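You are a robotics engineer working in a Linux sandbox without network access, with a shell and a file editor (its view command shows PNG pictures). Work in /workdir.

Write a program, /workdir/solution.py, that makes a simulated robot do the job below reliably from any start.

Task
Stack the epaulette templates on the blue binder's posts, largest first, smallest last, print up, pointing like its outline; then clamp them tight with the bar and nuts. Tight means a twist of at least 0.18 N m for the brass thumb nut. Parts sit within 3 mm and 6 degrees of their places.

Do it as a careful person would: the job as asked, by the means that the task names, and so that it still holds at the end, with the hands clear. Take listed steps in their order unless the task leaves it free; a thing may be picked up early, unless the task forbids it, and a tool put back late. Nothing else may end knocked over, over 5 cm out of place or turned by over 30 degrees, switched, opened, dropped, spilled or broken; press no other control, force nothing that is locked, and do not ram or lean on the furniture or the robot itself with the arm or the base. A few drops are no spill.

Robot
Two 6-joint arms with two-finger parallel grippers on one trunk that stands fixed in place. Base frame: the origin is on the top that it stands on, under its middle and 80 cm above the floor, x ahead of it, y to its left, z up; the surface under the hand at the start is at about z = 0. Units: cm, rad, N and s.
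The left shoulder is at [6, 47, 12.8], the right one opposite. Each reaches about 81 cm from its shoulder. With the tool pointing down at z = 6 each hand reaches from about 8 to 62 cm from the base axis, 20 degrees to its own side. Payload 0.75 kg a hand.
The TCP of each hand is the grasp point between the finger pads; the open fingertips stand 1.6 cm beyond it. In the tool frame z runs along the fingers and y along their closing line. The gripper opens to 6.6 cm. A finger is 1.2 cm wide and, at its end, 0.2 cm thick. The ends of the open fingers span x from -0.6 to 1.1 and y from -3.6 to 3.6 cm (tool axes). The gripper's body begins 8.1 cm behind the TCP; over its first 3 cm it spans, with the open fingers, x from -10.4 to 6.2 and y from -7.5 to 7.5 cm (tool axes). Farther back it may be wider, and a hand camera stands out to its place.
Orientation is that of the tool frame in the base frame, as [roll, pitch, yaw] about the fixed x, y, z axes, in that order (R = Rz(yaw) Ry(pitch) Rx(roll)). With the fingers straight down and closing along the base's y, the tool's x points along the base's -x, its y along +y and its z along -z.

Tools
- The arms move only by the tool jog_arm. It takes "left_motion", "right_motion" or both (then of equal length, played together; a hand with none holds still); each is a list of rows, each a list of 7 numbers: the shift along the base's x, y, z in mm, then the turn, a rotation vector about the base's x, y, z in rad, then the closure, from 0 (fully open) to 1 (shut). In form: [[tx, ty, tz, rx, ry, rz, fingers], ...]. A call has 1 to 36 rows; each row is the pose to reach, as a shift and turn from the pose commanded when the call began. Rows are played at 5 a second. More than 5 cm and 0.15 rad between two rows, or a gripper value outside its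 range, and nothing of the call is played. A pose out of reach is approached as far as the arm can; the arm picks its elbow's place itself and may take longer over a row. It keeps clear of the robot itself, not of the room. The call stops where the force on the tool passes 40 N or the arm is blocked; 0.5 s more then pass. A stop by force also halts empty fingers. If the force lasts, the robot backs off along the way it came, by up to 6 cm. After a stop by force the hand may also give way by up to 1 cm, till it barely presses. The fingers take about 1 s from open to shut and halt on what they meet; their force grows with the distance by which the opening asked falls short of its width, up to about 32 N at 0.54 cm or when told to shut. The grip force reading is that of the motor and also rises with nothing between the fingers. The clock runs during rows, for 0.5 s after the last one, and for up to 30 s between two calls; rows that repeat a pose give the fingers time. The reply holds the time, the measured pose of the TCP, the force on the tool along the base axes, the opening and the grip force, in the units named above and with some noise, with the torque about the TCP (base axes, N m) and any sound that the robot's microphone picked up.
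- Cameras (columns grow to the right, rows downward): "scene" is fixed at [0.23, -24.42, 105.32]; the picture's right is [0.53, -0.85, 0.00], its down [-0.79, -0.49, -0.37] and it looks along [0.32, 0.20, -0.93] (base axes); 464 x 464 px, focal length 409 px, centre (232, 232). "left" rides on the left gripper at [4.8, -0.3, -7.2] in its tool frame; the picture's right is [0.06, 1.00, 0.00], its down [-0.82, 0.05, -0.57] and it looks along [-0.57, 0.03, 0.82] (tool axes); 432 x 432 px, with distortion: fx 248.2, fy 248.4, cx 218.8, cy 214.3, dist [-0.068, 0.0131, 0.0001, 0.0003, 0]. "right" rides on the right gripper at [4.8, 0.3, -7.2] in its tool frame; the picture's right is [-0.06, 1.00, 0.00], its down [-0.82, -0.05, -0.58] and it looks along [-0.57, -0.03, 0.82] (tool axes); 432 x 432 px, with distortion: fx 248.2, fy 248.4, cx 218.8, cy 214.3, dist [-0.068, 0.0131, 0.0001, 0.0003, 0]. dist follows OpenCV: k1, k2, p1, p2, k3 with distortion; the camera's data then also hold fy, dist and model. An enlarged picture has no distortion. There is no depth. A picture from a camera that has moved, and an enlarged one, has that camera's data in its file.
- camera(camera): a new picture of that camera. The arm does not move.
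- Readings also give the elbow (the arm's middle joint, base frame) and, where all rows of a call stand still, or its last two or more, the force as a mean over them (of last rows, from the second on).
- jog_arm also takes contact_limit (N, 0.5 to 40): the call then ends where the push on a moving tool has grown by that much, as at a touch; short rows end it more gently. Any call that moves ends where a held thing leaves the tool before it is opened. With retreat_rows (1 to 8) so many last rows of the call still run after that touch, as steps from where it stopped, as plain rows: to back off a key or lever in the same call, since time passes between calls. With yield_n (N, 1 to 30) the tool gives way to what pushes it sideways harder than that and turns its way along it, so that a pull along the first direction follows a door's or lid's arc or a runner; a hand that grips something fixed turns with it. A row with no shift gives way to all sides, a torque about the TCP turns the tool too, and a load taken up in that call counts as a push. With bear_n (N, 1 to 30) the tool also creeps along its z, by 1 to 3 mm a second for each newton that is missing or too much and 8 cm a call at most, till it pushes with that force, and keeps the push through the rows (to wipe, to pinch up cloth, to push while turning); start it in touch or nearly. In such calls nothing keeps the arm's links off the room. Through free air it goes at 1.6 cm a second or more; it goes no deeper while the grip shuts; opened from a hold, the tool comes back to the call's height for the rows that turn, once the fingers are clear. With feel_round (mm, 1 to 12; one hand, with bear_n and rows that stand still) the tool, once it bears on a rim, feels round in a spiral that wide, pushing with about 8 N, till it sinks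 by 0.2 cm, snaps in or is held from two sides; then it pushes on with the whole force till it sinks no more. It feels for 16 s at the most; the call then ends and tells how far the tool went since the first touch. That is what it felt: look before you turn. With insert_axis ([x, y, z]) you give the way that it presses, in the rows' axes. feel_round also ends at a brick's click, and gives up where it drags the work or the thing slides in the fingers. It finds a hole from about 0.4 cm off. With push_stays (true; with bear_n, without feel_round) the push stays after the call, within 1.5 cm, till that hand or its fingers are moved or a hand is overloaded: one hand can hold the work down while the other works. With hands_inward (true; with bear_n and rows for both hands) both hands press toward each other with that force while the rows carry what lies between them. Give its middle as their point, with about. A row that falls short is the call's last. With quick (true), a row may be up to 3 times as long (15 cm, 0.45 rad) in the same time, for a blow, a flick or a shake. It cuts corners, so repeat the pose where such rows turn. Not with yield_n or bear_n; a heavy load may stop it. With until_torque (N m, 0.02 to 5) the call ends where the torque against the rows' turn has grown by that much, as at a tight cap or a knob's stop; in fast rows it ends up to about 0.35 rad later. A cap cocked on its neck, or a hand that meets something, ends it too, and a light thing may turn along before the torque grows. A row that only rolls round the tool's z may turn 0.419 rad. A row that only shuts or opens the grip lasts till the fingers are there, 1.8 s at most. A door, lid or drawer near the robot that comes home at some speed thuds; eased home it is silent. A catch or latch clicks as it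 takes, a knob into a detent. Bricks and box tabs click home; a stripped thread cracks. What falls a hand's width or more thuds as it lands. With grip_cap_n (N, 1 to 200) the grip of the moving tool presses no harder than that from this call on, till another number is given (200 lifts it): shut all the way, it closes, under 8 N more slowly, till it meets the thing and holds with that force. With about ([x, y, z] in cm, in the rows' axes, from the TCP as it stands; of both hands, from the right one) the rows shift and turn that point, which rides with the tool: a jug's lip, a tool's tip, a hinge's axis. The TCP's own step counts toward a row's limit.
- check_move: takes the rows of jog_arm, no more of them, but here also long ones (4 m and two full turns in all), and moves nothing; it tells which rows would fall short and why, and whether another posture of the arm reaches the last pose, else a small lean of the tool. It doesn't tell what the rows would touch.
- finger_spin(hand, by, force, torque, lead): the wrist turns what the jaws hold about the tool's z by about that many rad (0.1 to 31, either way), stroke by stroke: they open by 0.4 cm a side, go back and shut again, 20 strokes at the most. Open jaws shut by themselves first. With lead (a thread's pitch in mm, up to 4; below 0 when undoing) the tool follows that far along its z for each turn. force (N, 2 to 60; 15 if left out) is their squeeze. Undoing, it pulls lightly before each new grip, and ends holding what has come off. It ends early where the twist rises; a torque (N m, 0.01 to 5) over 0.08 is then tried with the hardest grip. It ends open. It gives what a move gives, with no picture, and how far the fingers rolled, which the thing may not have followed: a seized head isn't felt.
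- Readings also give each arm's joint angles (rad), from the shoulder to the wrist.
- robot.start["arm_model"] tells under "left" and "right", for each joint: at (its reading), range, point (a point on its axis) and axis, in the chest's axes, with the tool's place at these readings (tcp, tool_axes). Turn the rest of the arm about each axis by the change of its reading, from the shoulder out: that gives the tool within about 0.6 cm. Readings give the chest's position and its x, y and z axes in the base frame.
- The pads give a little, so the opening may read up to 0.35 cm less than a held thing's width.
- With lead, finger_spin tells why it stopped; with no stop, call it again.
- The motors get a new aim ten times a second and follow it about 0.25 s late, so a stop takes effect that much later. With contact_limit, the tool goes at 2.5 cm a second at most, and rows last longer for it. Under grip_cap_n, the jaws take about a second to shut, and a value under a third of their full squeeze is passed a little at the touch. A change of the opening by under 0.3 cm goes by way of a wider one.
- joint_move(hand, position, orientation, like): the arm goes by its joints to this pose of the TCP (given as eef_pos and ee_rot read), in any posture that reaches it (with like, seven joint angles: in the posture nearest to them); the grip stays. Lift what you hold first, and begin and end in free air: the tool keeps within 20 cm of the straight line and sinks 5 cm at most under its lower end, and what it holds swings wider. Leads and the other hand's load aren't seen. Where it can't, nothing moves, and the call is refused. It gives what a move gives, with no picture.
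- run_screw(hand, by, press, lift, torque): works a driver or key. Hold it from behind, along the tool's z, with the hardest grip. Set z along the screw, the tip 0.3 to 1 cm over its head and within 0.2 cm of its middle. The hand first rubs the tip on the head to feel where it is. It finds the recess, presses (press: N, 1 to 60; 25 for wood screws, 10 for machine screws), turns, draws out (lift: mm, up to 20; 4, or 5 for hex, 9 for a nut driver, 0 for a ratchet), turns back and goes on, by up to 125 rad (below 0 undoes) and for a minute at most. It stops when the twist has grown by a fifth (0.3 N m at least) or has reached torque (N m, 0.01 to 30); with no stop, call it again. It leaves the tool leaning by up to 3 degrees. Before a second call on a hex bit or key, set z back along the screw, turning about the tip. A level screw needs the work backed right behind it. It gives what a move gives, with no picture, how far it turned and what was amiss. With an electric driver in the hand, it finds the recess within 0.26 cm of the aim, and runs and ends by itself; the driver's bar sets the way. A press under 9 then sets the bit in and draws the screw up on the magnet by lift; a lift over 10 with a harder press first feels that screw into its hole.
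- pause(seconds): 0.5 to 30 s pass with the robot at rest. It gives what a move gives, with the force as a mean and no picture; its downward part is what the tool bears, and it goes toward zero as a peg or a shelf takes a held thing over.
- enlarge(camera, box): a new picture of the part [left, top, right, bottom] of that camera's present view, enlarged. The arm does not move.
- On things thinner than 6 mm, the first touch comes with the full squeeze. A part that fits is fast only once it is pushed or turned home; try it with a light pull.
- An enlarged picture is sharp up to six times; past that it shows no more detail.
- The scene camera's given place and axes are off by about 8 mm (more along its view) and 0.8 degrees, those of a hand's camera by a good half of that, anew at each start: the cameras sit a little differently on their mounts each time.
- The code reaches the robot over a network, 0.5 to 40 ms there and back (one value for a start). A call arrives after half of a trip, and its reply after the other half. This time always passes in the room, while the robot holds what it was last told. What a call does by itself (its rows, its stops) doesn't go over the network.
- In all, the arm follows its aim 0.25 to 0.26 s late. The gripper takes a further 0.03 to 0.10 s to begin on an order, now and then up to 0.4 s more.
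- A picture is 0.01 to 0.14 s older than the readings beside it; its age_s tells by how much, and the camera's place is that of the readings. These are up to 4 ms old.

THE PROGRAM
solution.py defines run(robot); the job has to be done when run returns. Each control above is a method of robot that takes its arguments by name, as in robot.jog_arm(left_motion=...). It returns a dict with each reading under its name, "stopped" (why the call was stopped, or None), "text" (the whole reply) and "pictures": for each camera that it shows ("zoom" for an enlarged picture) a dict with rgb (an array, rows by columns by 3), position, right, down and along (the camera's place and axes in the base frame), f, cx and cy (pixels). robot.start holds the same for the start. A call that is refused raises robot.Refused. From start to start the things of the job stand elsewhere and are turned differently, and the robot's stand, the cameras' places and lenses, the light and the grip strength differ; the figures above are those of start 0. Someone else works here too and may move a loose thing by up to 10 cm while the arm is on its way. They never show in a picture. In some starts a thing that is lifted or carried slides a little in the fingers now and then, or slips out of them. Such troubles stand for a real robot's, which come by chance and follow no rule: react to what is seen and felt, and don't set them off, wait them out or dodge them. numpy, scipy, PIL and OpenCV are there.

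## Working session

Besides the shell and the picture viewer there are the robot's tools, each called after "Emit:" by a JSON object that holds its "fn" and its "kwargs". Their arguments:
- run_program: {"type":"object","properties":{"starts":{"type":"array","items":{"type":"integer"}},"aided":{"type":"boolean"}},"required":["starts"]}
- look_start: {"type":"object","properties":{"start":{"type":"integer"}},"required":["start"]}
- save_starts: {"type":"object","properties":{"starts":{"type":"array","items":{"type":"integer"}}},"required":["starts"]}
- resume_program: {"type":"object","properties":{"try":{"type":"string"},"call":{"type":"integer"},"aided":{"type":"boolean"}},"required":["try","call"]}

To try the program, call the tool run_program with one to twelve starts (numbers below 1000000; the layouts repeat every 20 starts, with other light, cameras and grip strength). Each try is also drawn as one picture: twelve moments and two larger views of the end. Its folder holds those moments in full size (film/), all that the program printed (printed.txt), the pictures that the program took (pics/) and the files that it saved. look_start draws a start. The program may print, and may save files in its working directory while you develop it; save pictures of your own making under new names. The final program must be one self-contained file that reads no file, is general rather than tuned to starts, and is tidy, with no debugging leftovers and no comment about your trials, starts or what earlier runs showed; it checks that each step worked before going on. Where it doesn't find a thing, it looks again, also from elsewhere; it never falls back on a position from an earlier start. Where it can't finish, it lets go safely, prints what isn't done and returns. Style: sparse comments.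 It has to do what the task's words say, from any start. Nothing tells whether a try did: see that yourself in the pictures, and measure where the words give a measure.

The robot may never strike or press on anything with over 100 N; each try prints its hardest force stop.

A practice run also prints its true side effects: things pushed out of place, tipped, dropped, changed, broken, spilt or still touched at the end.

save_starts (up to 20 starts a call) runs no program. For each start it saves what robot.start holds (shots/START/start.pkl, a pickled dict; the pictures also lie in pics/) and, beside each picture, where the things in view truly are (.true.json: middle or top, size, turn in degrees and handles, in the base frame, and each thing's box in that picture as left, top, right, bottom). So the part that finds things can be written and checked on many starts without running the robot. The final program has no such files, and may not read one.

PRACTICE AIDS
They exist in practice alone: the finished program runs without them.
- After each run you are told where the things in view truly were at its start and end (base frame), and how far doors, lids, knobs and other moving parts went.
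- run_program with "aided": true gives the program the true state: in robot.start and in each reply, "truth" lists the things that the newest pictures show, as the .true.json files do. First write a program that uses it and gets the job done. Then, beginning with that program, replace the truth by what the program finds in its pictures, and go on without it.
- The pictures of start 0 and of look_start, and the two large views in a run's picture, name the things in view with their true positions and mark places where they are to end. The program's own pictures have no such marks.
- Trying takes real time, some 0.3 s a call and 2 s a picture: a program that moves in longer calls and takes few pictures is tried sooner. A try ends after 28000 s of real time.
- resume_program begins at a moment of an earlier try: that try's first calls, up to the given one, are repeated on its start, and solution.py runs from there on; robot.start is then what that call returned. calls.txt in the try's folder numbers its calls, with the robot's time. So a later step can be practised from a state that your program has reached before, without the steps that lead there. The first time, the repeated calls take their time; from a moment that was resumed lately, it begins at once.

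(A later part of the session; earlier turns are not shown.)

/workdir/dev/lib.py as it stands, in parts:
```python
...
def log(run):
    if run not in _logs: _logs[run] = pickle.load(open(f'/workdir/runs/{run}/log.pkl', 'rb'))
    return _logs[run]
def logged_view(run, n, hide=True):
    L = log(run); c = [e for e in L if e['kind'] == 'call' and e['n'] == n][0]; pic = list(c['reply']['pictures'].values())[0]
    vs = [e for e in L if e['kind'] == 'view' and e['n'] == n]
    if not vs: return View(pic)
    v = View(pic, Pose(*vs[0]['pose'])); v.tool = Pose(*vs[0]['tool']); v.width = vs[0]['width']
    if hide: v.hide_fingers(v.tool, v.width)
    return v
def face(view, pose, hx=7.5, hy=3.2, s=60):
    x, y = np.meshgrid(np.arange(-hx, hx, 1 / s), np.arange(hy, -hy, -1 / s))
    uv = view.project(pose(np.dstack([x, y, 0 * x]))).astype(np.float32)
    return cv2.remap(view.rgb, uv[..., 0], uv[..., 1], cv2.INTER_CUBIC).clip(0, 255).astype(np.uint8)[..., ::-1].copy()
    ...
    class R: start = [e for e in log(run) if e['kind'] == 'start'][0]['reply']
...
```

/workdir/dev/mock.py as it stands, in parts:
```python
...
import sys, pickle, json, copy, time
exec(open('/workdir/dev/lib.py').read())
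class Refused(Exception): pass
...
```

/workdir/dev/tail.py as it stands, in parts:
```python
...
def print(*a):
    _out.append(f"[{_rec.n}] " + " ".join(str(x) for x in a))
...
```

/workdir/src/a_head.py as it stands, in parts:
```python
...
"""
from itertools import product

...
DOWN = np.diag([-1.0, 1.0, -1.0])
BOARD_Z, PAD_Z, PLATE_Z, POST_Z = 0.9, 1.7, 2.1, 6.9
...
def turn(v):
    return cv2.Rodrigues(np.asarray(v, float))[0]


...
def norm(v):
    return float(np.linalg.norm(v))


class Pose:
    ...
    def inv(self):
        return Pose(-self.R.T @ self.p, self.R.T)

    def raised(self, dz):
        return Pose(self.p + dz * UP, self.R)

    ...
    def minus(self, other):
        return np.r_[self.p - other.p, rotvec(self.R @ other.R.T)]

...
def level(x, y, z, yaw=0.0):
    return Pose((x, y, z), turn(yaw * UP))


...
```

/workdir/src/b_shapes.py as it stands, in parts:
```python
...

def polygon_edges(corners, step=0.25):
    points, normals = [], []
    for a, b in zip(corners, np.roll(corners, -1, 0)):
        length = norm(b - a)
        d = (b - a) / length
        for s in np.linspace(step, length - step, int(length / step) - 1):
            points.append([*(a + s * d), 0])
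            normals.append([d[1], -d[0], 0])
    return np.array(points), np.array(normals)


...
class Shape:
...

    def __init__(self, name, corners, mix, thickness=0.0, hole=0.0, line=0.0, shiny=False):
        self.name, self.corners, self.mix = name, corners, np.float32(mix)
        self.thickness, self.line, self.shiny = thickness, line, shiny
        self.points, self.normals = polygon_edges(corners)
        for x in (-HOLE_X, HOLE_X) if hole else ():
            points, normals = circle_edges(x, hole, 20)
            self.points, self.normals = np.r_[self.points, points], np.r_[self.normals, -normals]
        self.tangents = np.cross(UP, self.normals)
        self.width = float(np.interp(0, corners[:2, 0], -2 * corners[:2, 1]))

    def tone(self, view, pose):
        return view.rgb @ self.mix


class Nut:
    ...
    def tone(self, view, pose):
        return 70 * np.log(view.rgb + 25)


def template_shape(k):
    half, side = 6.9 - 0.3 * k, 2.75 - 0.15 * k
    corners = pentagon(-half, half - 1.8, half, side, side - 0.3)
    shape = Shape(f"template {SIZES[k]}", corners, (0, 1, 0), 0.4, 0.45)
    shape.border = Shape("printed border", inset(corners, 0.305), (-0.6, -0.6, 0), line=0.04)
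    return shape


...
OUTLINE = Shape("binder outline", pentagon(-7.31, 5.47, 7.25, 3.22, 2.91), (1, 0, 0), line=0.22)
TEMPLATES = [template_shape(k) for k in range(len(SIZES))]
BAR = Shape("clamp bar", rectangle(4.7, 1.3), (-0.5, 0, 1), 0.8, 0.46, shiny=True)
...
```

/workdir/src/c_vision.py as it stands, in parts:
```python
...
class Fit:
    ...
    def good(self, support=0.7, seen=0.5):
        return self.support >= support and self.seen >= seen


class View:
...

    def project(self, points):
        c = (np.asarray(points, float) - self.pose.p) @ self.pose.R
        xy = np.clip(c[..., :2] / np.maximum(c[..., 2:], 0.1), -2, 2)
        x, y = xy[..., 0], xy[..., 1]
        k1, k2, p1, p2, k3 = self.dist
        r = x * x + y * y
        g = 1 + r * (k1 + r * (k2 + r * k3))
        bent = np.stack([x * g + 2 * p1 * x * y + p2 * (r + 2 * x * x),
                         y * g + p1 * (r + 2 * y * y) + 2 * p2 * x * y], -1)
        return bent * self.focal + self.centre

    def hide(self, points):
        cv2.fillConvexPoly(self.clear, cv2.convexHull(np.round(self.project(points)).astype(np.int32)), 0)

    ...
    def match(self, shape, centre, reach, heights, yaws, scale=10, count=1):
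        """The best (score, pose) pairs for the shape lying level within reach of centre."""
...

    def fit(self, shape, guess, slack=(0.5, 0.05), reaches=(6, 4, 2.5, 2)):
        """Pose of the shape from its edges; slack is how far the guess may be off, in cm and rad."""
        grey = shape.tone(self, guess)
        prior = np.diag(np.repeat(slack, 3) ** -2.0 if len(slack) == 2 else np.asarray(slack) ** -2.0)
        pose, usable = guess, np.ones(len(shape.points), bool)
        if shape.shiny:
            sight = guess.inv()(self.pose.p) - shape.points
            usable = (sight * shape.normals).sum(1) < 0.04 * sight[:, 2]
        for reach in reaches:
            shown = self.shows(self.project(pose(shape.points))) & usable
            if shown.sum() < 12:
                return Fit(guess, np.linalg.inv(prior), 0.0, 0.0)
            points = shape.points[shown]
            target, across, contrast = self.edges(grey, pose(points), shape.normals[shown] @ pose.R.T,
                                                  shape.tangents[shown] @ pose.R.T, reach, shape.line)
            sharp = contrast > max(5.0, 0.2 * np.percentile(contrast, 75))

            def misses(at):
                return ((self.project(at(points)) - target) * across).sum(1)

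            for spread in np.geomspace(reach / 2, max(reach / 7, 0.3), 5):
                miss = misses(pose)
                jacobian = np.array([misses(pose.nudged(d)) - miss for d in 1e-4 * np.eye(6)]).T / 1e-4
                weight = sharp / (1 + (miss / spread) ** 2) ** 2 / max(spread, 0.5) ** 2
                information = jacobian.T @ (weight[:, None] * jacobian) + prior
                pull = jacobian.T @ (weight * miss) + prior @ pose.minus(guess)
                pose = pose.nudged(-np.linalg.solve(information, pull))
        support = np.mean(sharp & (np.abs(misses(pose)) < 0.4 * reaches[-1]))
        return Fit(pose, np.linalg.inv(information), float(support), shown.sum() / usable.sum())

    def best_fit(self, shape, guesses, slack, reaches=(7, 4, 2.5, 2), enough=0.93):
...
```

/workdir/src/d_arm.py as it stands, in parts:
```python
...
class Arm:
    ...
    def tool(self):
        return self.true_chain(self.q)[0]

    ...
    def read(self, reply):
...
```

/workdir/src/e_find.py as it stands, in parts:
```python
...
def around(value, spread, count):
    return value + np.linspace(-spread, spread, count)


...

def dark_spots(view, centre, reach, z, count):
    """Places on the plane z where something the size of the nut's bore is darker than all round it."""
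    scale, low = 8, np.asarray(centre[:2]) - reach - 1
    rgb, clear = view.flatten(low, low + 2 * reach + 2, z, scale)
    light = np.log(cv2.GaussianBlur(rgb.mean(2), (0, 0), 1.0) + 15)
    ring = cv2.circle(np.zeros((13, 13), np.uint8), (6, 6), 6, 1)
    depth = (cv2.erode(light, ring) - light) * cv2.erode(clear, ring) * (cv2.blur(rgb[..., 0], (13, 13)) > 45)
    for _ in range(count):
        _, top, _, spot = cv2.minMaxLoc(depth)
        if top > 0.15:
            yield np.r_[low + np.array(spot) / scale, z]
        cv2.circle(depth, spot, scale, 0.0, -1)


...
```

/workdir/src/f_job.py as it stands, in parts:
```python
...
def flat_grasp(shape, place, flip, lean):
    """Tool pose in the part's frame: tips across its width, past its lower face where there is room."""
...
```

```bash
cd /workdir && python3 - <<'E'
import re
s=open('src/c_vision.py').read()
s=s.replace('''    def fit(self, shape, guess, slack=(0.5, 0.05), reaches=(6, 4, 2.5, 2)):
        """Pose of the shape from its edges; slack is how far the guess may be off, in cm and rad."""
        grey = shape.tone(self, guess)
        prior = np.diag(np.repeat(slack, 3) ** -2.0 if len(slack) == 2 else np.asarray(slack) ** -2.0)
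''','''    def fit(self, shape, guess, slack=(0.5, 0.05), reaches=(6, 4, 2.5, 2)):
        """Pose of the shape from its edges; slack is how far the guess may be off along and about its axes."""
        grey, axes = shape.tone(self, guess), np.kron(np.eye(2), guess.R)
        prior = axes @ np.diag(np.repeat(slack, 6 // len(slack)) ** -2.0) @ axes.T
''')
open('src/c_vision.py','w').write(s)
E
cat > /tmp/a.py <<'E'
exec(open('dev/lib.py').read())
import re
SL=(0.3,0.08,0.25,0.02,0.1,0.015)
def centred(tool,pose):
    h=tool.inv()@pose; pitch=np.arctan2(h.R[2,0],h.R[0,0])
    x=np.array([np.cos(pitch),0,np.sin(pitch)]); z=h.R[:,2]*(1,0,1); z=z-x*(x@z); z/=norm(z)
    return tool@Pose(h.p*(1,0,1),np.c_[x,np.cross(z,x),z])
for run in ('009_start1','009_start14','009_start3'):
    k=-1
    for line in open(f'runs/{run}/out.txt'):
        if re.match(r'\[\d+\] (template|clamp)',line): k+=1
        if 'held' in line and 'TROUBLE' not in line:
            n=int(line[1:line.index(']')]); v=logged_view(run,n); shape=(TEMPLATES+[BAR])[k]
            lean=(v.tool@Pose(R=DOWN)).tilt; flip=np.cos((v.tool@Pose(R=DOWN)).yaw+np.pi/2)<0
            hold=flat_grasp(shape,level(0,0,PAD_Z+shape.thickness),flip,round(lean/0.05)*0.05).inv()
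            g=v.tool@hold; t=time.time()
            G=[g@Pose((dx,0,dz),turn((0,p,0))) for dx,dz,p in sorted(product((0,-.4,.4),(0,-.3,.3),(0,-.1,.1)),key=lambda d:norm(np.array(d)/(.4,.3,.1)))]
            a=v.best_fit(getattr(shape,'border',shape),G,SL,enough=0.9); t=time.time()-t
            b=v.fit(shape,a.pose,(0.1,0.03,0.04,0.005,0.015,0.004),(4,2.5,2))
            hs=[[-3,0,-shape.thickness],[3,0,-shape.thickness]]
            sd=np.sqrt(np.diag(a.covariance))*np.repeat([10,57.3],3)
            print(run[4:],n,k,f'{t:.1f}s {a.support:.2f} {a.seen:.2f}',((g.inv()@a.pose).minus(Pose())*np.repeat([10,57.3],3)).round(1),'sdx %.2f'%sd[1],f'| {b.support:.2f}',(a.pose.inv()(b.pose(hs))-hs).ravel().round(2)*10)
E
python3 /tmp/a.py
```

```text
start1 30 0 0.0s 1.00 0.80 [ 0.4  0.1  0.2 -0.2 -0.1 -0.1] sdx 0.21 | 0.97 [ 0.1 -0.   0.1  0.1 -0.  -0.1]
start1 37 0 0.0s 1.00 0.80 [ 0.4  0.1  0.2 -0.2  0.  -0.1] sdx 0.21 | 0.84 [ 0.   0.   0.1  0.  -0.  -0. ]
start1 65 1 0.0s 1.00 0.76 [-0.2  0.1  0.7  0.1  0.1  0.2] sdx 0.29 | 0.84 [-0.2  0.   0.  -0.2  0.   0.1]
start1 72 1 0.0s 1.00 0.76 [-0.3  0.1  0.7  0.1  0.1  0.2] sdx 0.28 | 0.75 [ 0.1 -0.   0.1  0.1 -0.  -0.1]
start1 91 2 0.0s 1.00 0.83 [-0.5  0.   0.6  0.2  0.  -0.2] sdx 0.28 | 0.87 [-0.  -0.   0.1 -0.   0.   0. ]
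start1 98 2 0.0s 1.00 0.83 [-0.5  0.   0.5  0.3  0.1 -0.2] sdx 0.30 | 0.77 [ 0.2 -0.   0.1  0.2  0.  -0.1]
start1 116 3 0.0s 1.00 0.89 [ 0.9  0.2  1.2  0.2 -0.3  0.5] sdx 0.14 | 0.85 [0.3 0.  0.4 0.3 0.1 0.3]
start1 123 3 0.0s 1.00 0.89 [ 0.9  0.2  1.2  0.2 -0.3  0.6] sdx 0.14 | 0.82 [ 0.  -0.1  0.1  0.  -0.  -0. ]
start1 140 4 0.0s 1.00 0.92 [ 0.3  0.1  1.3 -0.1  0.1  0. ] sdx 0.13 | 0.86 [ 0.2 -0.1  0.1  0.2 -0.2 -0.6]
start1 147 4 0.0s 1.00 0.91 [ 0.6  0.1  0.9 -0.1  2.9  0. ] sdx 0.13 | 0.55 [ 0.1  0.   0.2  0.1  0.2 -0.1]
start1 166 5 0.0s 0.90 1.00 [ 0.   0.   0.4  0.2  0.2 -0.1] sdx 0.10 | 0.57 [ 0.2  0.   0.5  0.2  0.  -0.2]
start1 173 5 0.9s 0.86 1.00 [-0.   0.   0.3  0.2  0.1 -0.1] sdx 0.10 | 0.63 [ 0.2  0.   0.4  0.2 -0.  -0.1]
start1 193 6 1.0s 0.74 0.86 [-3.2  0.  -4.1 -0.1  3.5  0.2] sdx 0.09 | 0.68 [-0.  -0.  -0.1 -0.  -0.   0. ]
start1 200 6 0.7s 0.82 0.86 [-3.4  0.  -3.5  0.2  7.6  0.1] sdx 0.08 | 0.79 [ 0. -0.  0.  0.  0. -0.]
start14 32 0 0.1s 1.00 0.91 [-1.1  0.  -0.5  0.2 -0.1 -0.1] sdx 0.10 | 0.98 [ 0.   0.  -0.   0.   0.  -0.2]
start14 39 0 0.1s 1.00 0.91 [-1.1  0.  -0.6  0.2  0.2 -0.1] sdx 0.10 | 0.84 [-0.   0.   0.  -0.   0.  -0.1]
start14 72 1 0.0s 1.00 1.00 [-0.   0.  -1.1  0.4 -0.1 -0.2] sdx 0.14 | 0.84 [ 0.2  0.   0.   0.2  0.1 -0.4]
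start14 79 1 0.0s 1.00 1.00 [ 0.   0.  -1.1  0.3 -0.1 -0.2] sdx 0.14 | 0.77 [ 0.1  0.   0.   0.1  0.  -0.2]
start14 101 2 0.0s 1.00 0.96 [-0.8  0.   2.1  0.2 -0.2 -1. ] sdx 0.16 | 0.82 [ 0.4  0.   0.2  0.4  0.  -0.5]
start14 108 2 0.0s 0.96 0.97 [-0.7 -0.   2.   0.3 -0.  -1. ] sdx 0.17 | 0.76 [ 0.1  0.   0.1  0.1  0.  -0.2]
start14 126 3 0.0s 1.00 0.97 [-1.   0.1  0.3 -0.   0.1  0.6] sdx 0.10 | 0.87 [-0.  -0.1 -0.  -0.   0.  -0.1]
start14 133 3 0.0s 1.00 0.97 [-1.   0.1  0.4 -0.   0.1  0.6] sdx 0.10 | 0.74 [ 0.  -0.1 -0.1  0.  -0.  -0.3]
start14 150 4 0.0s 1.00 0.97 [-0.  -0.   1.2  0.3 -0.2 -0. ] sdx 0.11 | 0.82 [ 0.2  0.   0.1  0.2 -0.1 -0.5]
start14 157 4 0.0s 1.00 0.97 [-0.  -0.   1.1  0.2 -0.1 -0. ] sdx 0.11 | 0.74 [-0.1  0.1  0.2 -0.1  0.1  0.4]
start14 178 5 1.2s 0.67 1.00 [-4.7  0.1 -3.7  0.1  1.5 -0.2] sdx 0.32 | 0.37 [-0.5 -0.1  0.5 -0.5 -0.4  0.3]
start3 32 0 0.1s 1.00 0.87 [-1.3  0.1  1.2  0.  -0.2  0.5] sdx 0.10 | 0.99 [ 0.1 -0.   0.   0.1  0.  -0.1]
start3 39 0 0.1s 1.00 0.87 [-1.3  0.1  1.2 -0.  -0.4  0.5] sdx 0.10 | 0.85 [ 0.2  0.   0.1  0.2  0.  -0.2]
start3 69 1 0.3s 1.00 0.99 [-6.8  0.3 -0.8 -0.6 -0.3 -0.8] sdx 0.15 | 0.75 [ 0.  -0.   0.1  0.  -0.1  0. ]
```

```bash
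cd /workdir && cat >> dev/lib.py <<'E'
def overlay(view, items, zoom=2):
    im = cv2.resize(view.rgb.clip(0, 255).astype(np.uint8)[..., ::-1], None, fx=zoom, fy=zoom, interpolation=cv2.INTER_CUBIC)
    for (shape, pose), c in zip(items, [(0, 0, 255), (0, 200, 0), (255, 0, 0), (255, 0, 255)] * 9):
        for u, v in (view.project(pose(shape.points)) + .5) * zoom - .5: cv2.circle(im, (int(round(u)), int(round(v))), 1, c, -1)
    return im
E
cat >> /tmp/a.py <<'E'
            if (run,n) in (('009_start1',193),('009_start14',178),('009_start1',200),('009_start1',173)):
                s=getattr(shape,'border',shape); ims=globals().setdefault('ims',[]); ims.append(overlay(v,[(s,a.pose),(s,g)])[:620,130:730])
cv2.imwrite('/tmp/v.png',np.vstack([np.hstack(ims[:2]),np.hstack(ims[2:])]))
E
python3 /tmp/a.py >/dev/null
```

```text
(no output)
```

View /tmp/v.png

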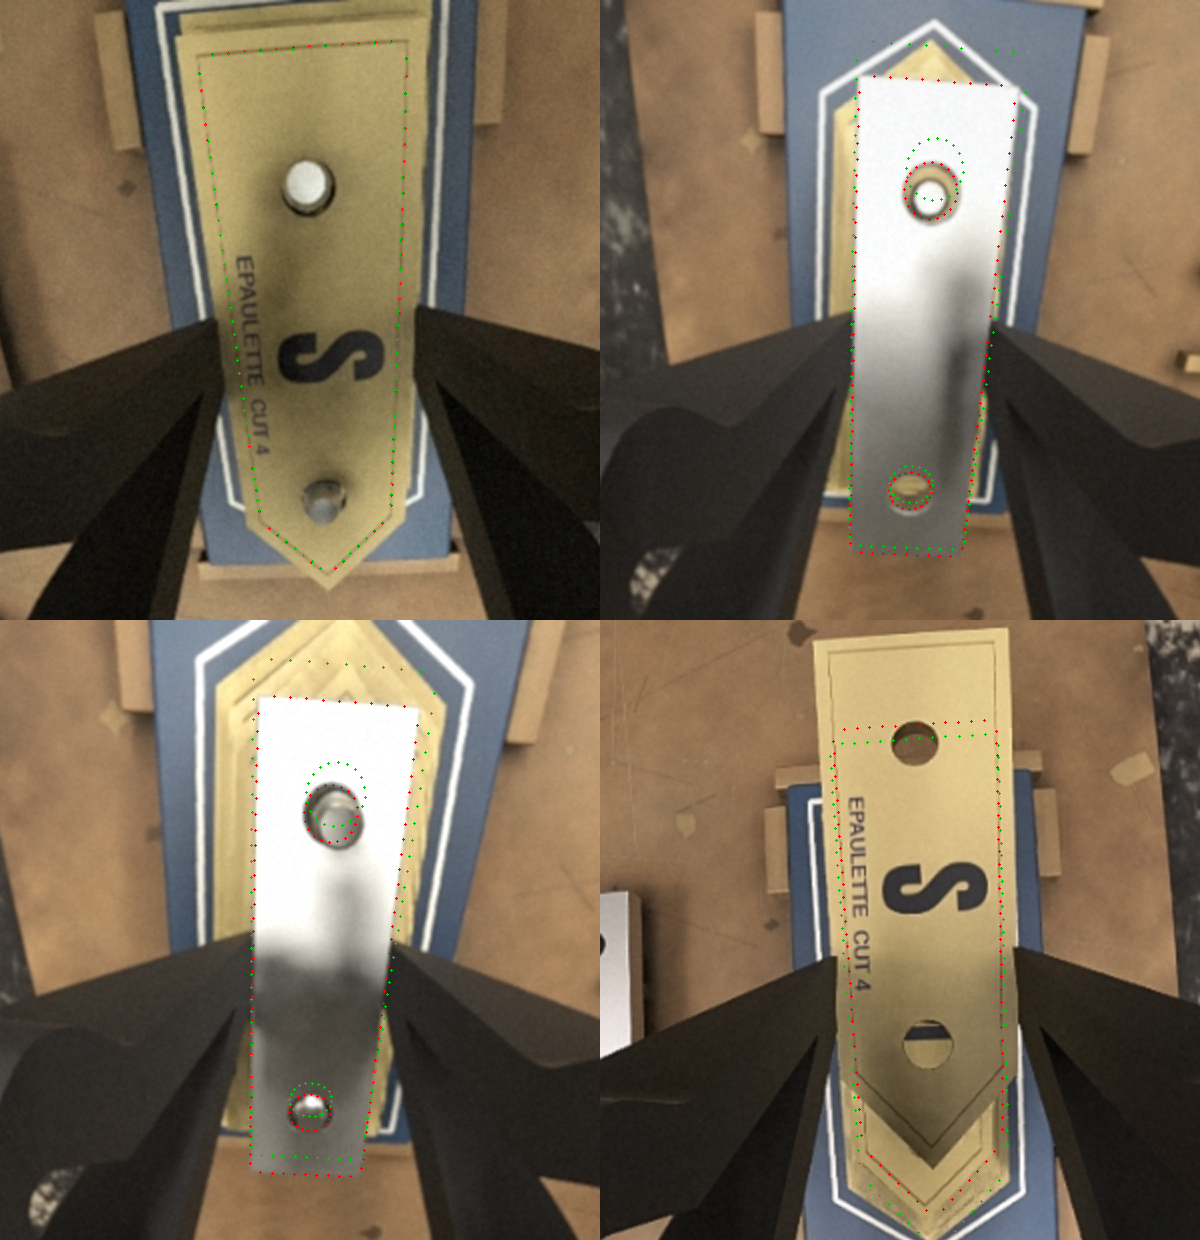

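```bash
cd /workdir && python3 - <<'E'
s=open('src/c_vision.py').read()
s=s.replace('''    def project(self, points):
''','''    def within(self, frame):
        """The same picture, with places reckoned in another frame."""
        view = copy(self)
        view.pose = frame.inv() @ self.pose
        return view

    def project(self, points):
''')
open('src/c_vision.py','w').write(s)
s=open('src/a_head.py').read()
s=s.replace("from itertools import product","from copy import copy\nfrom itertools import product")
open('src/a_head.py','w').write(s)
s=open('src/b_shapes.py').read()
s=s.replace('''        self.width = float(np.interp(0, corners[:2, 0], -2 * corners[:2, 1]))
''','''        self.width = float(np.interp(0, corners[:2, 0], -2 * corners[:2, 1]))
        self.mark = self
''').replace('shape.border = Shape','shape.mark = Shape')
open('src/b_shapes.py','w').write(s)
s=open('src/e_find.py').read()
s=s.replace('''def dark_spots(''','''def fit_held(view, shape, pose):
    """A flat part between the fingers, where it can have slid along its length and tipped."""
    guesses = []
    for pitch in (0.0, -0.08, 0.08, -0.17, 0.17, -0.28, 0.28):
        frame = pose @ Pose(R=turn((0, pitch, 0)))
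        score, found = view.within(frame).match(shape.mark, (0, 0), np.array([3.5, 0.2]),
                                                around(-0.15, 0.45, 7), [0.0])[0]
        guesses.append((score, frame @ Pose(found.p * (1, 0, 1))))
    guesses = [pose] + [guess for _, guess in sorted(guesses, key=lambda hit: -hit[0])]
    return view.best_fit(shape.mark, guesses, (0.3, 0.08, 0.25, 0.02, 0.1, 0.015))


def dark_spots(''')
open('src/e_find.py','w').write(s)
E
cat > /tmp/a.py <<'E'
exec(open('dev/lib.py').read())
import re
rng=np.random.default_rng(0)
for run in ('009_start1','009_start14','009_start3'):
    k=-1
    for line in open(f'runs/{run}/out.txt'):
        if re.match(r'\[\d+\] (template|clamp)',line): k+=1
        if 'held' in line and 'TROUBLE' not in line:
            n=int(line[1:line.index(']')]); v=logged_view(run,n); shape=(TEMPLATES+[BAR])[k]
            lean=(v.tool@Pose(R=DOWN)).tilt; flip=np.cos((v.tool@Pose(R=DOWN)).yaw+np.pi/2)<0
            hold=flat_grasp(shape,level(0,0,PAD_Z+shape.thickness),flip,round(lean/0.05)*0.05).inv()
            g=v.tool@hold; t=time.time()
            a=fit_held(v,shape,g); t=time.time()-t
            E=[]
            for i in range(6):
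                g2=a.pose@Pose((rng.uniform(-2.5,2.5),0,rng.uniform(-.2,.4)),turn((0,rng.uniform(-.2,.2),0)))
                b=fit_held(v,shape,g2); E.append(f'{b.support:.2f}/{10*norm(b.pose.p-a.pose.p):.1f}')
            print(run[4:],n,k,f'{t:.1f}s {a.support:.2f} {a.seen:.2f}',((g.inv()@a.pose).minus(Pose())*np.repeat([10,57.3],3)).round(1),*E)
E
python3 /tmp/a.py
```

```text
start1 30 0 0.5s 1.00 0.80 [ 0.4  0.1  0.2 -0.2 -0.1 -0.1] 0.81/6.8 0.82/4.5 1.00/0.0 0.79/20.7 0.79/18.0 0.82/4.5
start1 37 0 0.6s 1.00 0.80 [ 0.4  0.1  0.2 -0.2  0.  -0.1] 0.79/22.0 0.80/4.6 0.82/4.4 0.78/23.6 0.81/9.2 0.80/10.7
start1 65 1 0.4s 1.00 0.76 [-0.2  0.1  0.7  0.1  0.1  0.2] 1.00/0.0 1.00/0.2 0.72/6.0 0.58/19.4 0.76/21.0 1.00/0.3
start1 72 1 0.5s 1.00 0.76 [-0.3  0.1  0.7  0.1  0.1  0.2] 0.79/7.9 0.61/14.7 0.99/0.1 1.00/0.1 0.79/5.8 0.79/4.4
start1 91 2 1.0s 1.00 0.83 [-0.5  0.   0.6  0.2  0.  -0.2] 1.00/0.1 0.83/26.6 0.57/22.1 1.00/0.0 0.82/4.6 0.58/22.0
start1 98 2 0.5s 1.00 0.83 [-0.5  0.   0.5  0.3  0.1 -0.2] 0.70/6.2 0.70/6.2 0.82/5.9 0.62/13.8 0.70/6.3 1.00/0.0
start1 116 3 0.4s 1.00 0.89 [ 0.9  0.2  1.2  0.2 -0.3  0.5] 0.52/22.5 0.52/22.5 0.77/12.6 0.56/20.9 0.76/23.9 0.79/3.2
start1 123 3 0.4s 1.00 0.89 [ 0.9  0.2  1.2  0.2 -0.3  0.6] 0.76/23.4 1.00/0.0 0.77/14.8 0.73/4.2 0.77/23.5 0.79/3.8
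start1 140 4 0.3s 1.00 0.92 [ 0.3  0.1  1.3 -0.1  0.1  0. ] 1.00/0.1 0.74/15.7 0.51/23.7 0.78/5.4 0.74/20.0 0.74/12.4
start1 147 4 0.4s 1.00 0.91 [ 0.6  0.1  0.9 -0.1  2.9  0. ] 1.00/0.0 0.69/27.4 0.74/18.1 0.72/25.9 0.74/18.1 0.48/23.0
start1 166 5 0.5s 0.90 1.00 [ 0.   0.   0.4  0.2  0.2 -0.1] 0.90/0.0 0.90/0.0 0.90/0.0 0.90/0.0 0.90/0.0 0.90/0.0
start1 173 5 0.8s 0.86 1.00 [-0.   0.   0.3  0.2  0.1 -0.1] 0.39/25.2 0.59/16.7 0.86/0.0 0.57/21.9 0.59/16.7 0.58/7.7
start1 193 6 0.6s 0.73 0.86 [-3.2  0.  -4.1 -0.1  3.5  0.2] 0.74/0.0 0.72/0.0 0.74/0.0 0.72/0.0 0.73/0.1 0.74/0.0
start1 200 6 0.5s 0.82 0.86 [-3.4  0.  -3.5  0.2  7.7  0.1] 0.79/0.0 0.81/0.0 0.82/0.0 0.80/0.0 0.82/0.0 0.82/0.0
start14 32 0 0.4s 1.00 0.91 [-1.1  0.  -0.5  0.2 -0.1 -0.1] 0.74/24.0 1.00/0.0 1.00/0.0 1.00/0.0 0.78/4.1 0.61/17.8
start14 39 0 0.9s 1.00 0.91 [-1.1  0.  -0.6  0.2  0.2 -0.1] 0.75/4.2 0.75/4.2 0.76/17.1 0.73/23.5 0.76/20.5 1.00/0.0
start14 72 1 0.5s 1.00 1.00 [-0.   0.  -1.1  0.4 -0.1 -0.2] 1.00/0.0 1.00/0.0 1.00/0.0 1.00/0.0 0.61/18.6 1.00/0.0
start14 79 1 0.5s 1.00 1.00 [ 0.   0.  -1.1  0.3 -0.1 -0.2] 1.00/0.0 1.00/0.0 1.00/0.0 1.00/0.0 1.00/0.0 0.69/4.1
start14 101 2 0.3s 1.00 0.96 [-0.8  0.   2.1  0.2 -0.2 -1. ] 1.00/0.0 1.00/0.0 1.00/0.0 0.70/2.2 1.00/0.0 1.00/0.0
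start14 108 2 0.3s 0.96 0.97 [-0.7 -0.   2.   0.3 -0.  -1. ] 0.96/0.0 0.71/22.3 0.96/0.1 0.97/0.1 0.97/0.1 0.96/0.0
start14 126 3 0.3s 1.00 0.97 [-1.   0.1  0.3 -0.   0.1  0.6] 1.00/0.0 0.70/22.1 1.00/0.0 0.56/20.7 0.60/13.6 0.71/11.4
start14 133 3 0.4s 1.00 0.97 [-1.   0.1  0.4 -0.   0.1  0.6] 0.77/5.0 0.77/5.0 1.00/0.0 1.00/0.0 0.77/5.1 0.70/22.6
start14 150 4 0.3s 1.00 0.97 [-0.  -0.   1.2  0.3 -0.2 -0. ] 0.69/12.4 0.71/3.9 0.57/19.9 0.70/20.2 0.59/17.7 0.69/9.6
start14 157 4 0.5s 1.00 0.97 [-0.  -0.   1.1  0.2 -0.1 -0. ] 0.65/23.0 0.68/19.0 1.00/0.0 1.00/0.0 0.70/8.8 1.00/0.0
start14 178 5 0.5s 0.55 1.00 [-18.7   1.3  -8.3   0.4 -15.1  -2.5] 0.95/8.3 0.54/0.2 0.57/1.7 0.55/1.9 0.57/0.2 0.53/1.1
start3 32 0 0.5s 1.00 0.87 [-1.3  0.1  1.2  0.  -0.2  0.5] 1.00/0.0 1.00/0.0 0.73/21.4 0.74/17.7 0.75/18.2 0.76/5.4
start3 39 0 0.6s 1.00 0.87 [-1.3  0.1  1.2 -0.  -0.4  0.5] 1.00/0.0 0.75/11.4 1.00/0.0 1.00/0.0 0.74/4.0 1.00/0.0
start3 69 1 0.6s 0.79 0.68 [-34.9   0.6   2.8   0.2  -0.3  -0.8] 0.79/0.0 0.79/0.0 0.79/0.0 0.79/0.0 0.79/0.0 0.79/0.0
```

```bash
cd /workdir && python3 - <<'E'
s=open('src/b_shapes.py').read()
s=s.replace('''def polygon_edges(corners, step=0.25):''','''def polygon_edges(corners, least, step=0.25):''')
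s=s.replace("np.linspace(step, length - step, int(length / step) - 1)","np.linspace(step, length - step, max(int(length / step) - 1, least))")
s=s.replace("hole=0.0, line=0.0, shiny=False):","hole=0.0, line=0.0, shiny=False, least=0):").replace("polygon_edges(corners)\n","polygon_edges(corners, least)\n")
s=s.replace("(-0.6, -0.6, 0), line=0.04)","(-0.6, -0.6, 0), line=0.04, least=28)")
open('src/b_shapes.py','w').write(s)
s=open('src/e_find.py').read()
a=s.index('def fit_held'); b=s.index('def dark_spots')
s=s[:a]+'''def fit_held(view, shape, pose):
    """A flat part between the fingers, where it can have slid along its length and tipped."""
    tips = [Pose((0, 0, z), turn((0, pitch, 0))) for pitch in (0, -0.12, 0.12, -0.25, 0.25) for z in (0, -0.4, 0.4)]
    slides = [Pose((x, 0, 0)) for x in sorted(np.arange(-8, 9) * 0.4, key=abs)]
    for changes in (tips, slides, tips, slides):
        fit = view.best_fit(shape.mark, [pose @ change for change in changes], (0.3, 0.08, 0.25, 0.02, 0.1, 0.015),
                            enough=0.88)
        if fit.good(0.88):
            break
        x, _, z, _, pitch, _ = (pose.inv() @ fit.pose).minus(Pose())
        pose = pose @ Pose((x, 0, z), turn((0, pitch, 0)))
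    return fit


'''+s[b:]
open('src/e_find.py','w').write(s)
E
python3 /tmp/a.py
```

```text
start1 30 0 0.0s 1.00 0.64 [ 0.4  0.1  0.2 -0.2 -0.1 -0.1] 1.00/0.1 1.00/0.0 1.00/0.0 1.00/0.0 1.00/0.0 1.00/0.0
start1 37 0 0.0s 1.00 0.64 [ 0.4  0.1  0.2 -0.2  0.  -0.1] 1.00/0.1 1.00/0.0 1.00/0.0 1.00/0.0 1.00/0.1 1.00/0.1
start1 65 1 0.0s 1.00 0.77 [-0.2  0.1  0.7  0.2  0.2  0.1] 1.00/0.0 1.00/0.1 1.00/0.1 1.00/0.1 1.00/0.1 1.00/0.3
start1 72 1 0.0s 0.99 0.77 [-0.4  0.1  0.7  0.1  0.1  0.1] 0.99/0.2 0.99/0.0 0.99/0.1 1.00/0.1 0.99/0.4 0.99/0.1
start1 91 2 0.0s 1.00 0.81 [-0.5  0.   0.6  0.4  0.  -0.2] 1.00/0.1 1.00/0.1 1.00/0.1 1.00/0.0 1.00/0.1 1.00/0.1
start1 98 2 0.0s 1.00 0.81 [-0.5  0.   0.5  0.4  0.  -0.2] 1.00/0.1 1.00/0.0 1.00/0.1 1.00/0.0 1.00/0.0 1.00/0.0
start1 116 3 0.0s 1.00 0.77 [ 0.9  0.2  1.2  0.3 -0.4  0.5] 1.00/0.0 1.00/0.0 1.00/0.0 1.00/0.0 1.00/0.0 1.00/0.0
start1 123 3 0.0s 1.00 0.77 [ 0.9  0.2  1.2  0.3 -0.4  0.5] 1.00/0.0 1.00/0.0 1.00/0.0 1.00/0.0 1.00/0.0 1.00/0.0
start1 140 4 0.0s 1.00 0.86 [ 0.3  0.1  1.3 -0.1  0.   0. ] 1.00/0.1 1.00/0.0 1.00/0.1 1.00/0.0 1.00/0.0 1.00/0.1
start1 147 4 0.0s 1.00 0.86 [ 0.6  0.1  0.9 -0.1  2.9  0. ] 1.00/0.0 1.00/0.0 1.00/0.0 1.00/0.0 1.00/0.0 1.00/0.0
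start1 166 5 0.0s 0.94 1.00 [ 0.  -0.   0.4  0.3  0.2 -0.1] 0.93/0.0 0.94/0.0 0.94/0.0 0.94/0.0 0.94/0.0 0.94/0.0
start1 173 5 0.0s 0.91 1.00 [-0.  -0.   0.3  0.3  0.1 -0.1] 0.91/0.0 0.91/0.0 0.91/0.0 0.91/0.0 0.91/0.0 0.91/0.0
start1 193 6 1.6s 0.70 0.86 [-3.4 -0.  -3.9 -0.1  2.9  0.1] 0.69/0.0 0.69/0.0 0.69/0.0 0.69/0.0 0.69/0.0 0.69/0.0
start1 200 6 2.4s 0.81 0.86 [-3.4  0.  -3.5  0.2  7.7  0.1] 0.80/0.0 0.80/0.0 0.80/0.0 0.80/0.0 0.80/0.0 0.80/0.0
start14 32 0 0.1s 1.00 0.82 [-1.1  0.  -0.6  0.2 -0.1 -0.1] 1.00/0.0 1.00/0.0 1.00/0.0 1.00/0.0 1.00/0.0 1.00/0.0
start14 39 0 0.0s 1.00 0.82 [-1.1  0.  -0.6  0.2  0.2 -0.1] 1.00/0.0 1.00/0.0 1.00/0.0 1.00/0.0 1.00/0.0 1.00/0.0
start14 72 1 0.1s 1.00 1.00 [-0.   0.  -1.1  0.4 -0.1 -0.2] 1.00/0.0 1.00/0.0 1.00/0.0 1.00/0.0 1.00/0.0 1.00/0.1
start14 79 1 0.0s 1.00 1.00 [ 0.   0.  -1.1  0.4 -0.  -0.2] 1.00/0.0 1.00/0.0 1.00/0.1 1.00/0.0 1.00/0.0 1.00/0.0
start14 101 2 0.0s 1.00 0.98 [-0.8 -0.   2.1  0.3 -0.2 -1. ] 1.00/0.1 1.00/0.0 1.00/0.0 1.00/0.1 1.00/0.0 1.00/0.0
start14 108 2 0.0s 0.98 0.98 [-0.7 -0.   2.   0.3  0.  -1. ] 0.97/0.2 0.98/0.1 0.98/0.1 0.98/0.1 0.98/0.1 0.97/0.0
start14 126 3 0.1s 1.00 0.98 [-1.   0.1  0.3  0.2  0.1  0.6] 1.00/0.0 1.00/0.0 1.00/0.0 1.00/0.0 1.00/0.1 1.00/0.0
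start14 133 3 0.0s 1.00 0.98 [-1.   0.1  0.3  0.2  0.1  0.6] 1.00/0.0 1.00/0.0 1.00/0.0 1.00/0.0 1.00/0.0 1.00/0.0
start14 150 4 0.0s 1.00 0.98 [-0.  -0.   1.2  0.4 -0.2 -0. ] 1.00/0.0 1.00/0.0 1.00/0.1 1.00/0.0 1.00/0.0 1.00/0.0
start14 157 4 0.0s 1.00 0.98 [-0.  -0.   1.1  0.3 -0.2 -0. ] 1.00/0.0 1.00/0.0 1.00/0.0 1.00/0.1 1.00/0.0 1.00/0.1
start14 178 5 0.7s 0.97 1.00 [-19.7   0.1  -0.2   0.1   1.1  -0.3] 0.97/0.0 0.97/0.2 0.97/0.3 0.97/0.2 0.97/0.2 0.97/0.2
start3 32 0 0.0s 1.00 0.81 [-1.3  0.1  1.2  0.  -0.3  0.5] 1.00/0.0 1.00/0.0 1.00/0.0 1.00/0.0 1.00/0.0 1.00/0.0
start3 39 0 0.0s 1.00 0.81 [-1.3  0.1  1.2  0.  -0.4  0.5] 1.00/0.0 1.00/0.0 1.00/0.0 1.00/0.0 1.00/0.0 1.00/0.0
start3 69 1 0.2s 1.00 0.99 [-6.8  0.2 -0.8 -0.5 -0.2 -0.8] 1.00/0.0 1.00/0.0 1.00/0.0 1.00/0.1 1.00/0.1 1.00/0.0
```

```bash
cd /workdir && cat > /tmp/a.py <<'E'
exec(open('dev/lib.py').read())
import re
P=TEMPLATES+[BAR]; H=np.cumsum([s.thickness for s in P])
for run,B in (('009_start1',None),('009_start14',None),('009_start3',None)):
    k=-1
    for line in open(f'runs/{run}/out.txt'):
        if re.match(r'\[\d+\] (template|clamp)',line): k+=1
        if 'errors' in line: B=level(*[float(x) for x in re.findall(r'\[([^\]]*)\]',line)[-1].split()],np.radians(float(line.split()[-1])))
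        if 'placed' in line:
            n=int(line[1:line.index(']')]); v=logged_view(run,n); w=logged_view(run,n)
            w.hide(B(np.concatenate([np.c_[s.corners,0*s.corners[:,0]+z] for s,z in zip(P[:k+1],H)])))
            o=w.fit(OUTLINE,B); out=f'{run[4:]} {n} {k} outline {o.support:.2f} {o.seen:.2f} {(o.pose.minus(B)*np.repeat([10,57.3],3)).round(1)}'
            for j in (k,k+1):
                if j<7:
                    seat=B.raised(H[j]); f=v.best_fit(P[j].mark,[seat,seat.raised(.3)],(0.15,0.15,0.3,0.02,0.02,0.02))
                    out+=f' | {f.support:.2f} {f.seen:.2f} {(10*(f.pose.p-seat.p)).round(1)}'
            print(out)
E
python3 /tmp/a.py
```

```text
start1 43 0 outline 0.70 0.93 [ 0.1  0.1  1.1  0.8 -0.5 -0.1] | 0.99 1.00 [-0.3  1.1 -0.3] | 0.86 1.00 [-0.   0.2  4.5]
start1 78 1 outline 0.88 1.00 [ 0.3  0.1  0.5 -0.7 -0.3  0. ] | 0.99 1.00 [-0.3 -0.8 -0.6] | 0.90 1.00 [-0.1 -0.5  4. ]
start1 103 2 outline 0.87 1.00 [ 0.9 -0.1  0.3 -0.5  0.2  0.2] | 1.00 1.00 [-0.   0.  -0.6] | 0.84 1.00 [0.1 0.1 4.3]
start1 128 3 outline 0.80 0.95 [ 1.  -0.2  0.4  0.5  0.6 -0.1] | 0.99 1.00 [1.  0.6 0. ] | 0.71 1.00 [ 1.  -1.2  4.5]
start1 152 4 outline 0.82 0.90 [ 1.3 -0.4  0.4  0.5  1.  -0.1] | 0.99 1.00 [1.3 0.6 0.1] | 0.66 1.00 [ 1.3 -1.5  4.8]
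start1 178 5 outline 0.90 1.00 [ 1.2 -0.4  0.3 -0.2  0.   0.1] | 0.81 1.00 [ 0.2 -0.1 -0.8] | 0.30 1.00 [-0.1  1.4  0.5]
start1 205 6 outline 0.85 0.97 [ 1.4 -0.3 -0.   0.4  0.4 -0.1] | 0.76 1.00 [ 0.3  0.3 -3.3]
start14 45 0 outline 0.78 1.00 [-0.2  0.1  1.   0.8 -0.8  0.1] | 0.99 1.00 [-0.4  1.  -0.2] | 0.87 1.00 [-0.  -0.4  5.1]
start14 85 1 outline 0.85 1.00 [-0.1 -0.4  0.1  0.3  0.2  0.1] | 0.99 1.00 [-0.5  0.4 -0.5] | 0.82 1.00 [-0.3 -0.1  3.9]
start14 113 2 outline 0.84 1.00 [-0.1 -0.4  0.2  0.5 -0.1  0.2] | 0.99 1.00 [-0.8 -0.3 -0.3] | 0.73 1.00 [-0.5 -1.2  3.8]
start14 138 3 outline 0.84 1.00 [-0.3 -0.3  0.5  1.  -0.4  0.1] | 0.98 1.00 [-0.5 -0.3  0.4] | 0.85 1.00 [-0.4 -2.7  7. ]
start14 162 4 outline 0.83 0.98 [ 0.1 -0.5  0.6  1.  -0.2 -0. ] | 1.00 1.00 [ 0.2  0.5 -0.1] | 0.76 1.00 [ 0.5 -1.7  6.2]
start3 45 0 outline 0.83 0.97 [ 0.5 -0.3  1.1  1.  -0.3 -0.3] | 0.99 1.00 [0.3 0.4 0.1] | 0.88 1.00 [ 0.5 -0.9  5. ]
```

```bash
cd /workdir && grep -E "sight clamp|errors" runs/009_start1/out.txt | cut -c1-140; cat > /tmp/a.py <<'E'
exec(open('dev/lib.py').read())
ims=[]
for n,pose in ((205,level(34.33,3.78,5.3,-np.pi/2)),(182,level(23.8,3.75,2.5,-np.pi/2)),(185,level(23.8,3.75,2.5,-np.pi/2))):
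    try: v=logged_view('009_start1',n); v.tool
    except Exception as e: print(n,'no'); continue
    f=v.fit(BAR,v.match(BAR,pose.p,1,[pose.p[2]],around(pose.yaw,.06,7))[0][1],(0.3,0.3,0.001,0.001,0.001,0.05)); g=v.fit(BAR,f.pose,(0.5,0.05)); print(n,f.support,f.pose.p,g.support,g.pose.p)
    im=face(v,f.pose,5.5,2,120)
    for x,y,_ in BAR.points: cv2.circle(im,(int((x+5.5)*120),int((2-y)*120)),2,(0,0,255),-1)
    ims.append(im)
cv2.imwrite('/tmp/v.png',np.vstack(ims))
print([e['n'] for e in log('009_start1') if e['kind']=='view'][-10:])
E
python3 /tmp/a.py
```

```text
[12]   errors [0.  0.1 0.1 0.7 0.2 1.5] [-0.27 -0.23 -0.13] [34.21  3.76  2.1 ] -90.3
[53]   errors [-0.6 -0.2 -0.1  3.5 -0.8  0.8] [-0.27 -0.13 -0.31] [34.57  4.3   2.1 ] -90.1
[182]   sight clamp bar 0.78 1.00 1.00 [24.14  4.26  2.38] [-90.1   0.8]
[184]   sight clamp bar 0.77 0.99 1.00 [24.12  4.24  2.41] [-90.1   1.7]
205 0.5765765765765766 [34.59  4.36  5.3 ] 0.7657657657657657 [34.6   4.32  4.96]
182 0.9911504424778761 [24.14  4.25  2.5 ] 1.0 [24.14  4.26  2.38]
185 no
[166, 170, 173, 178, 182, 184, 193, 197, 200, 205]
```

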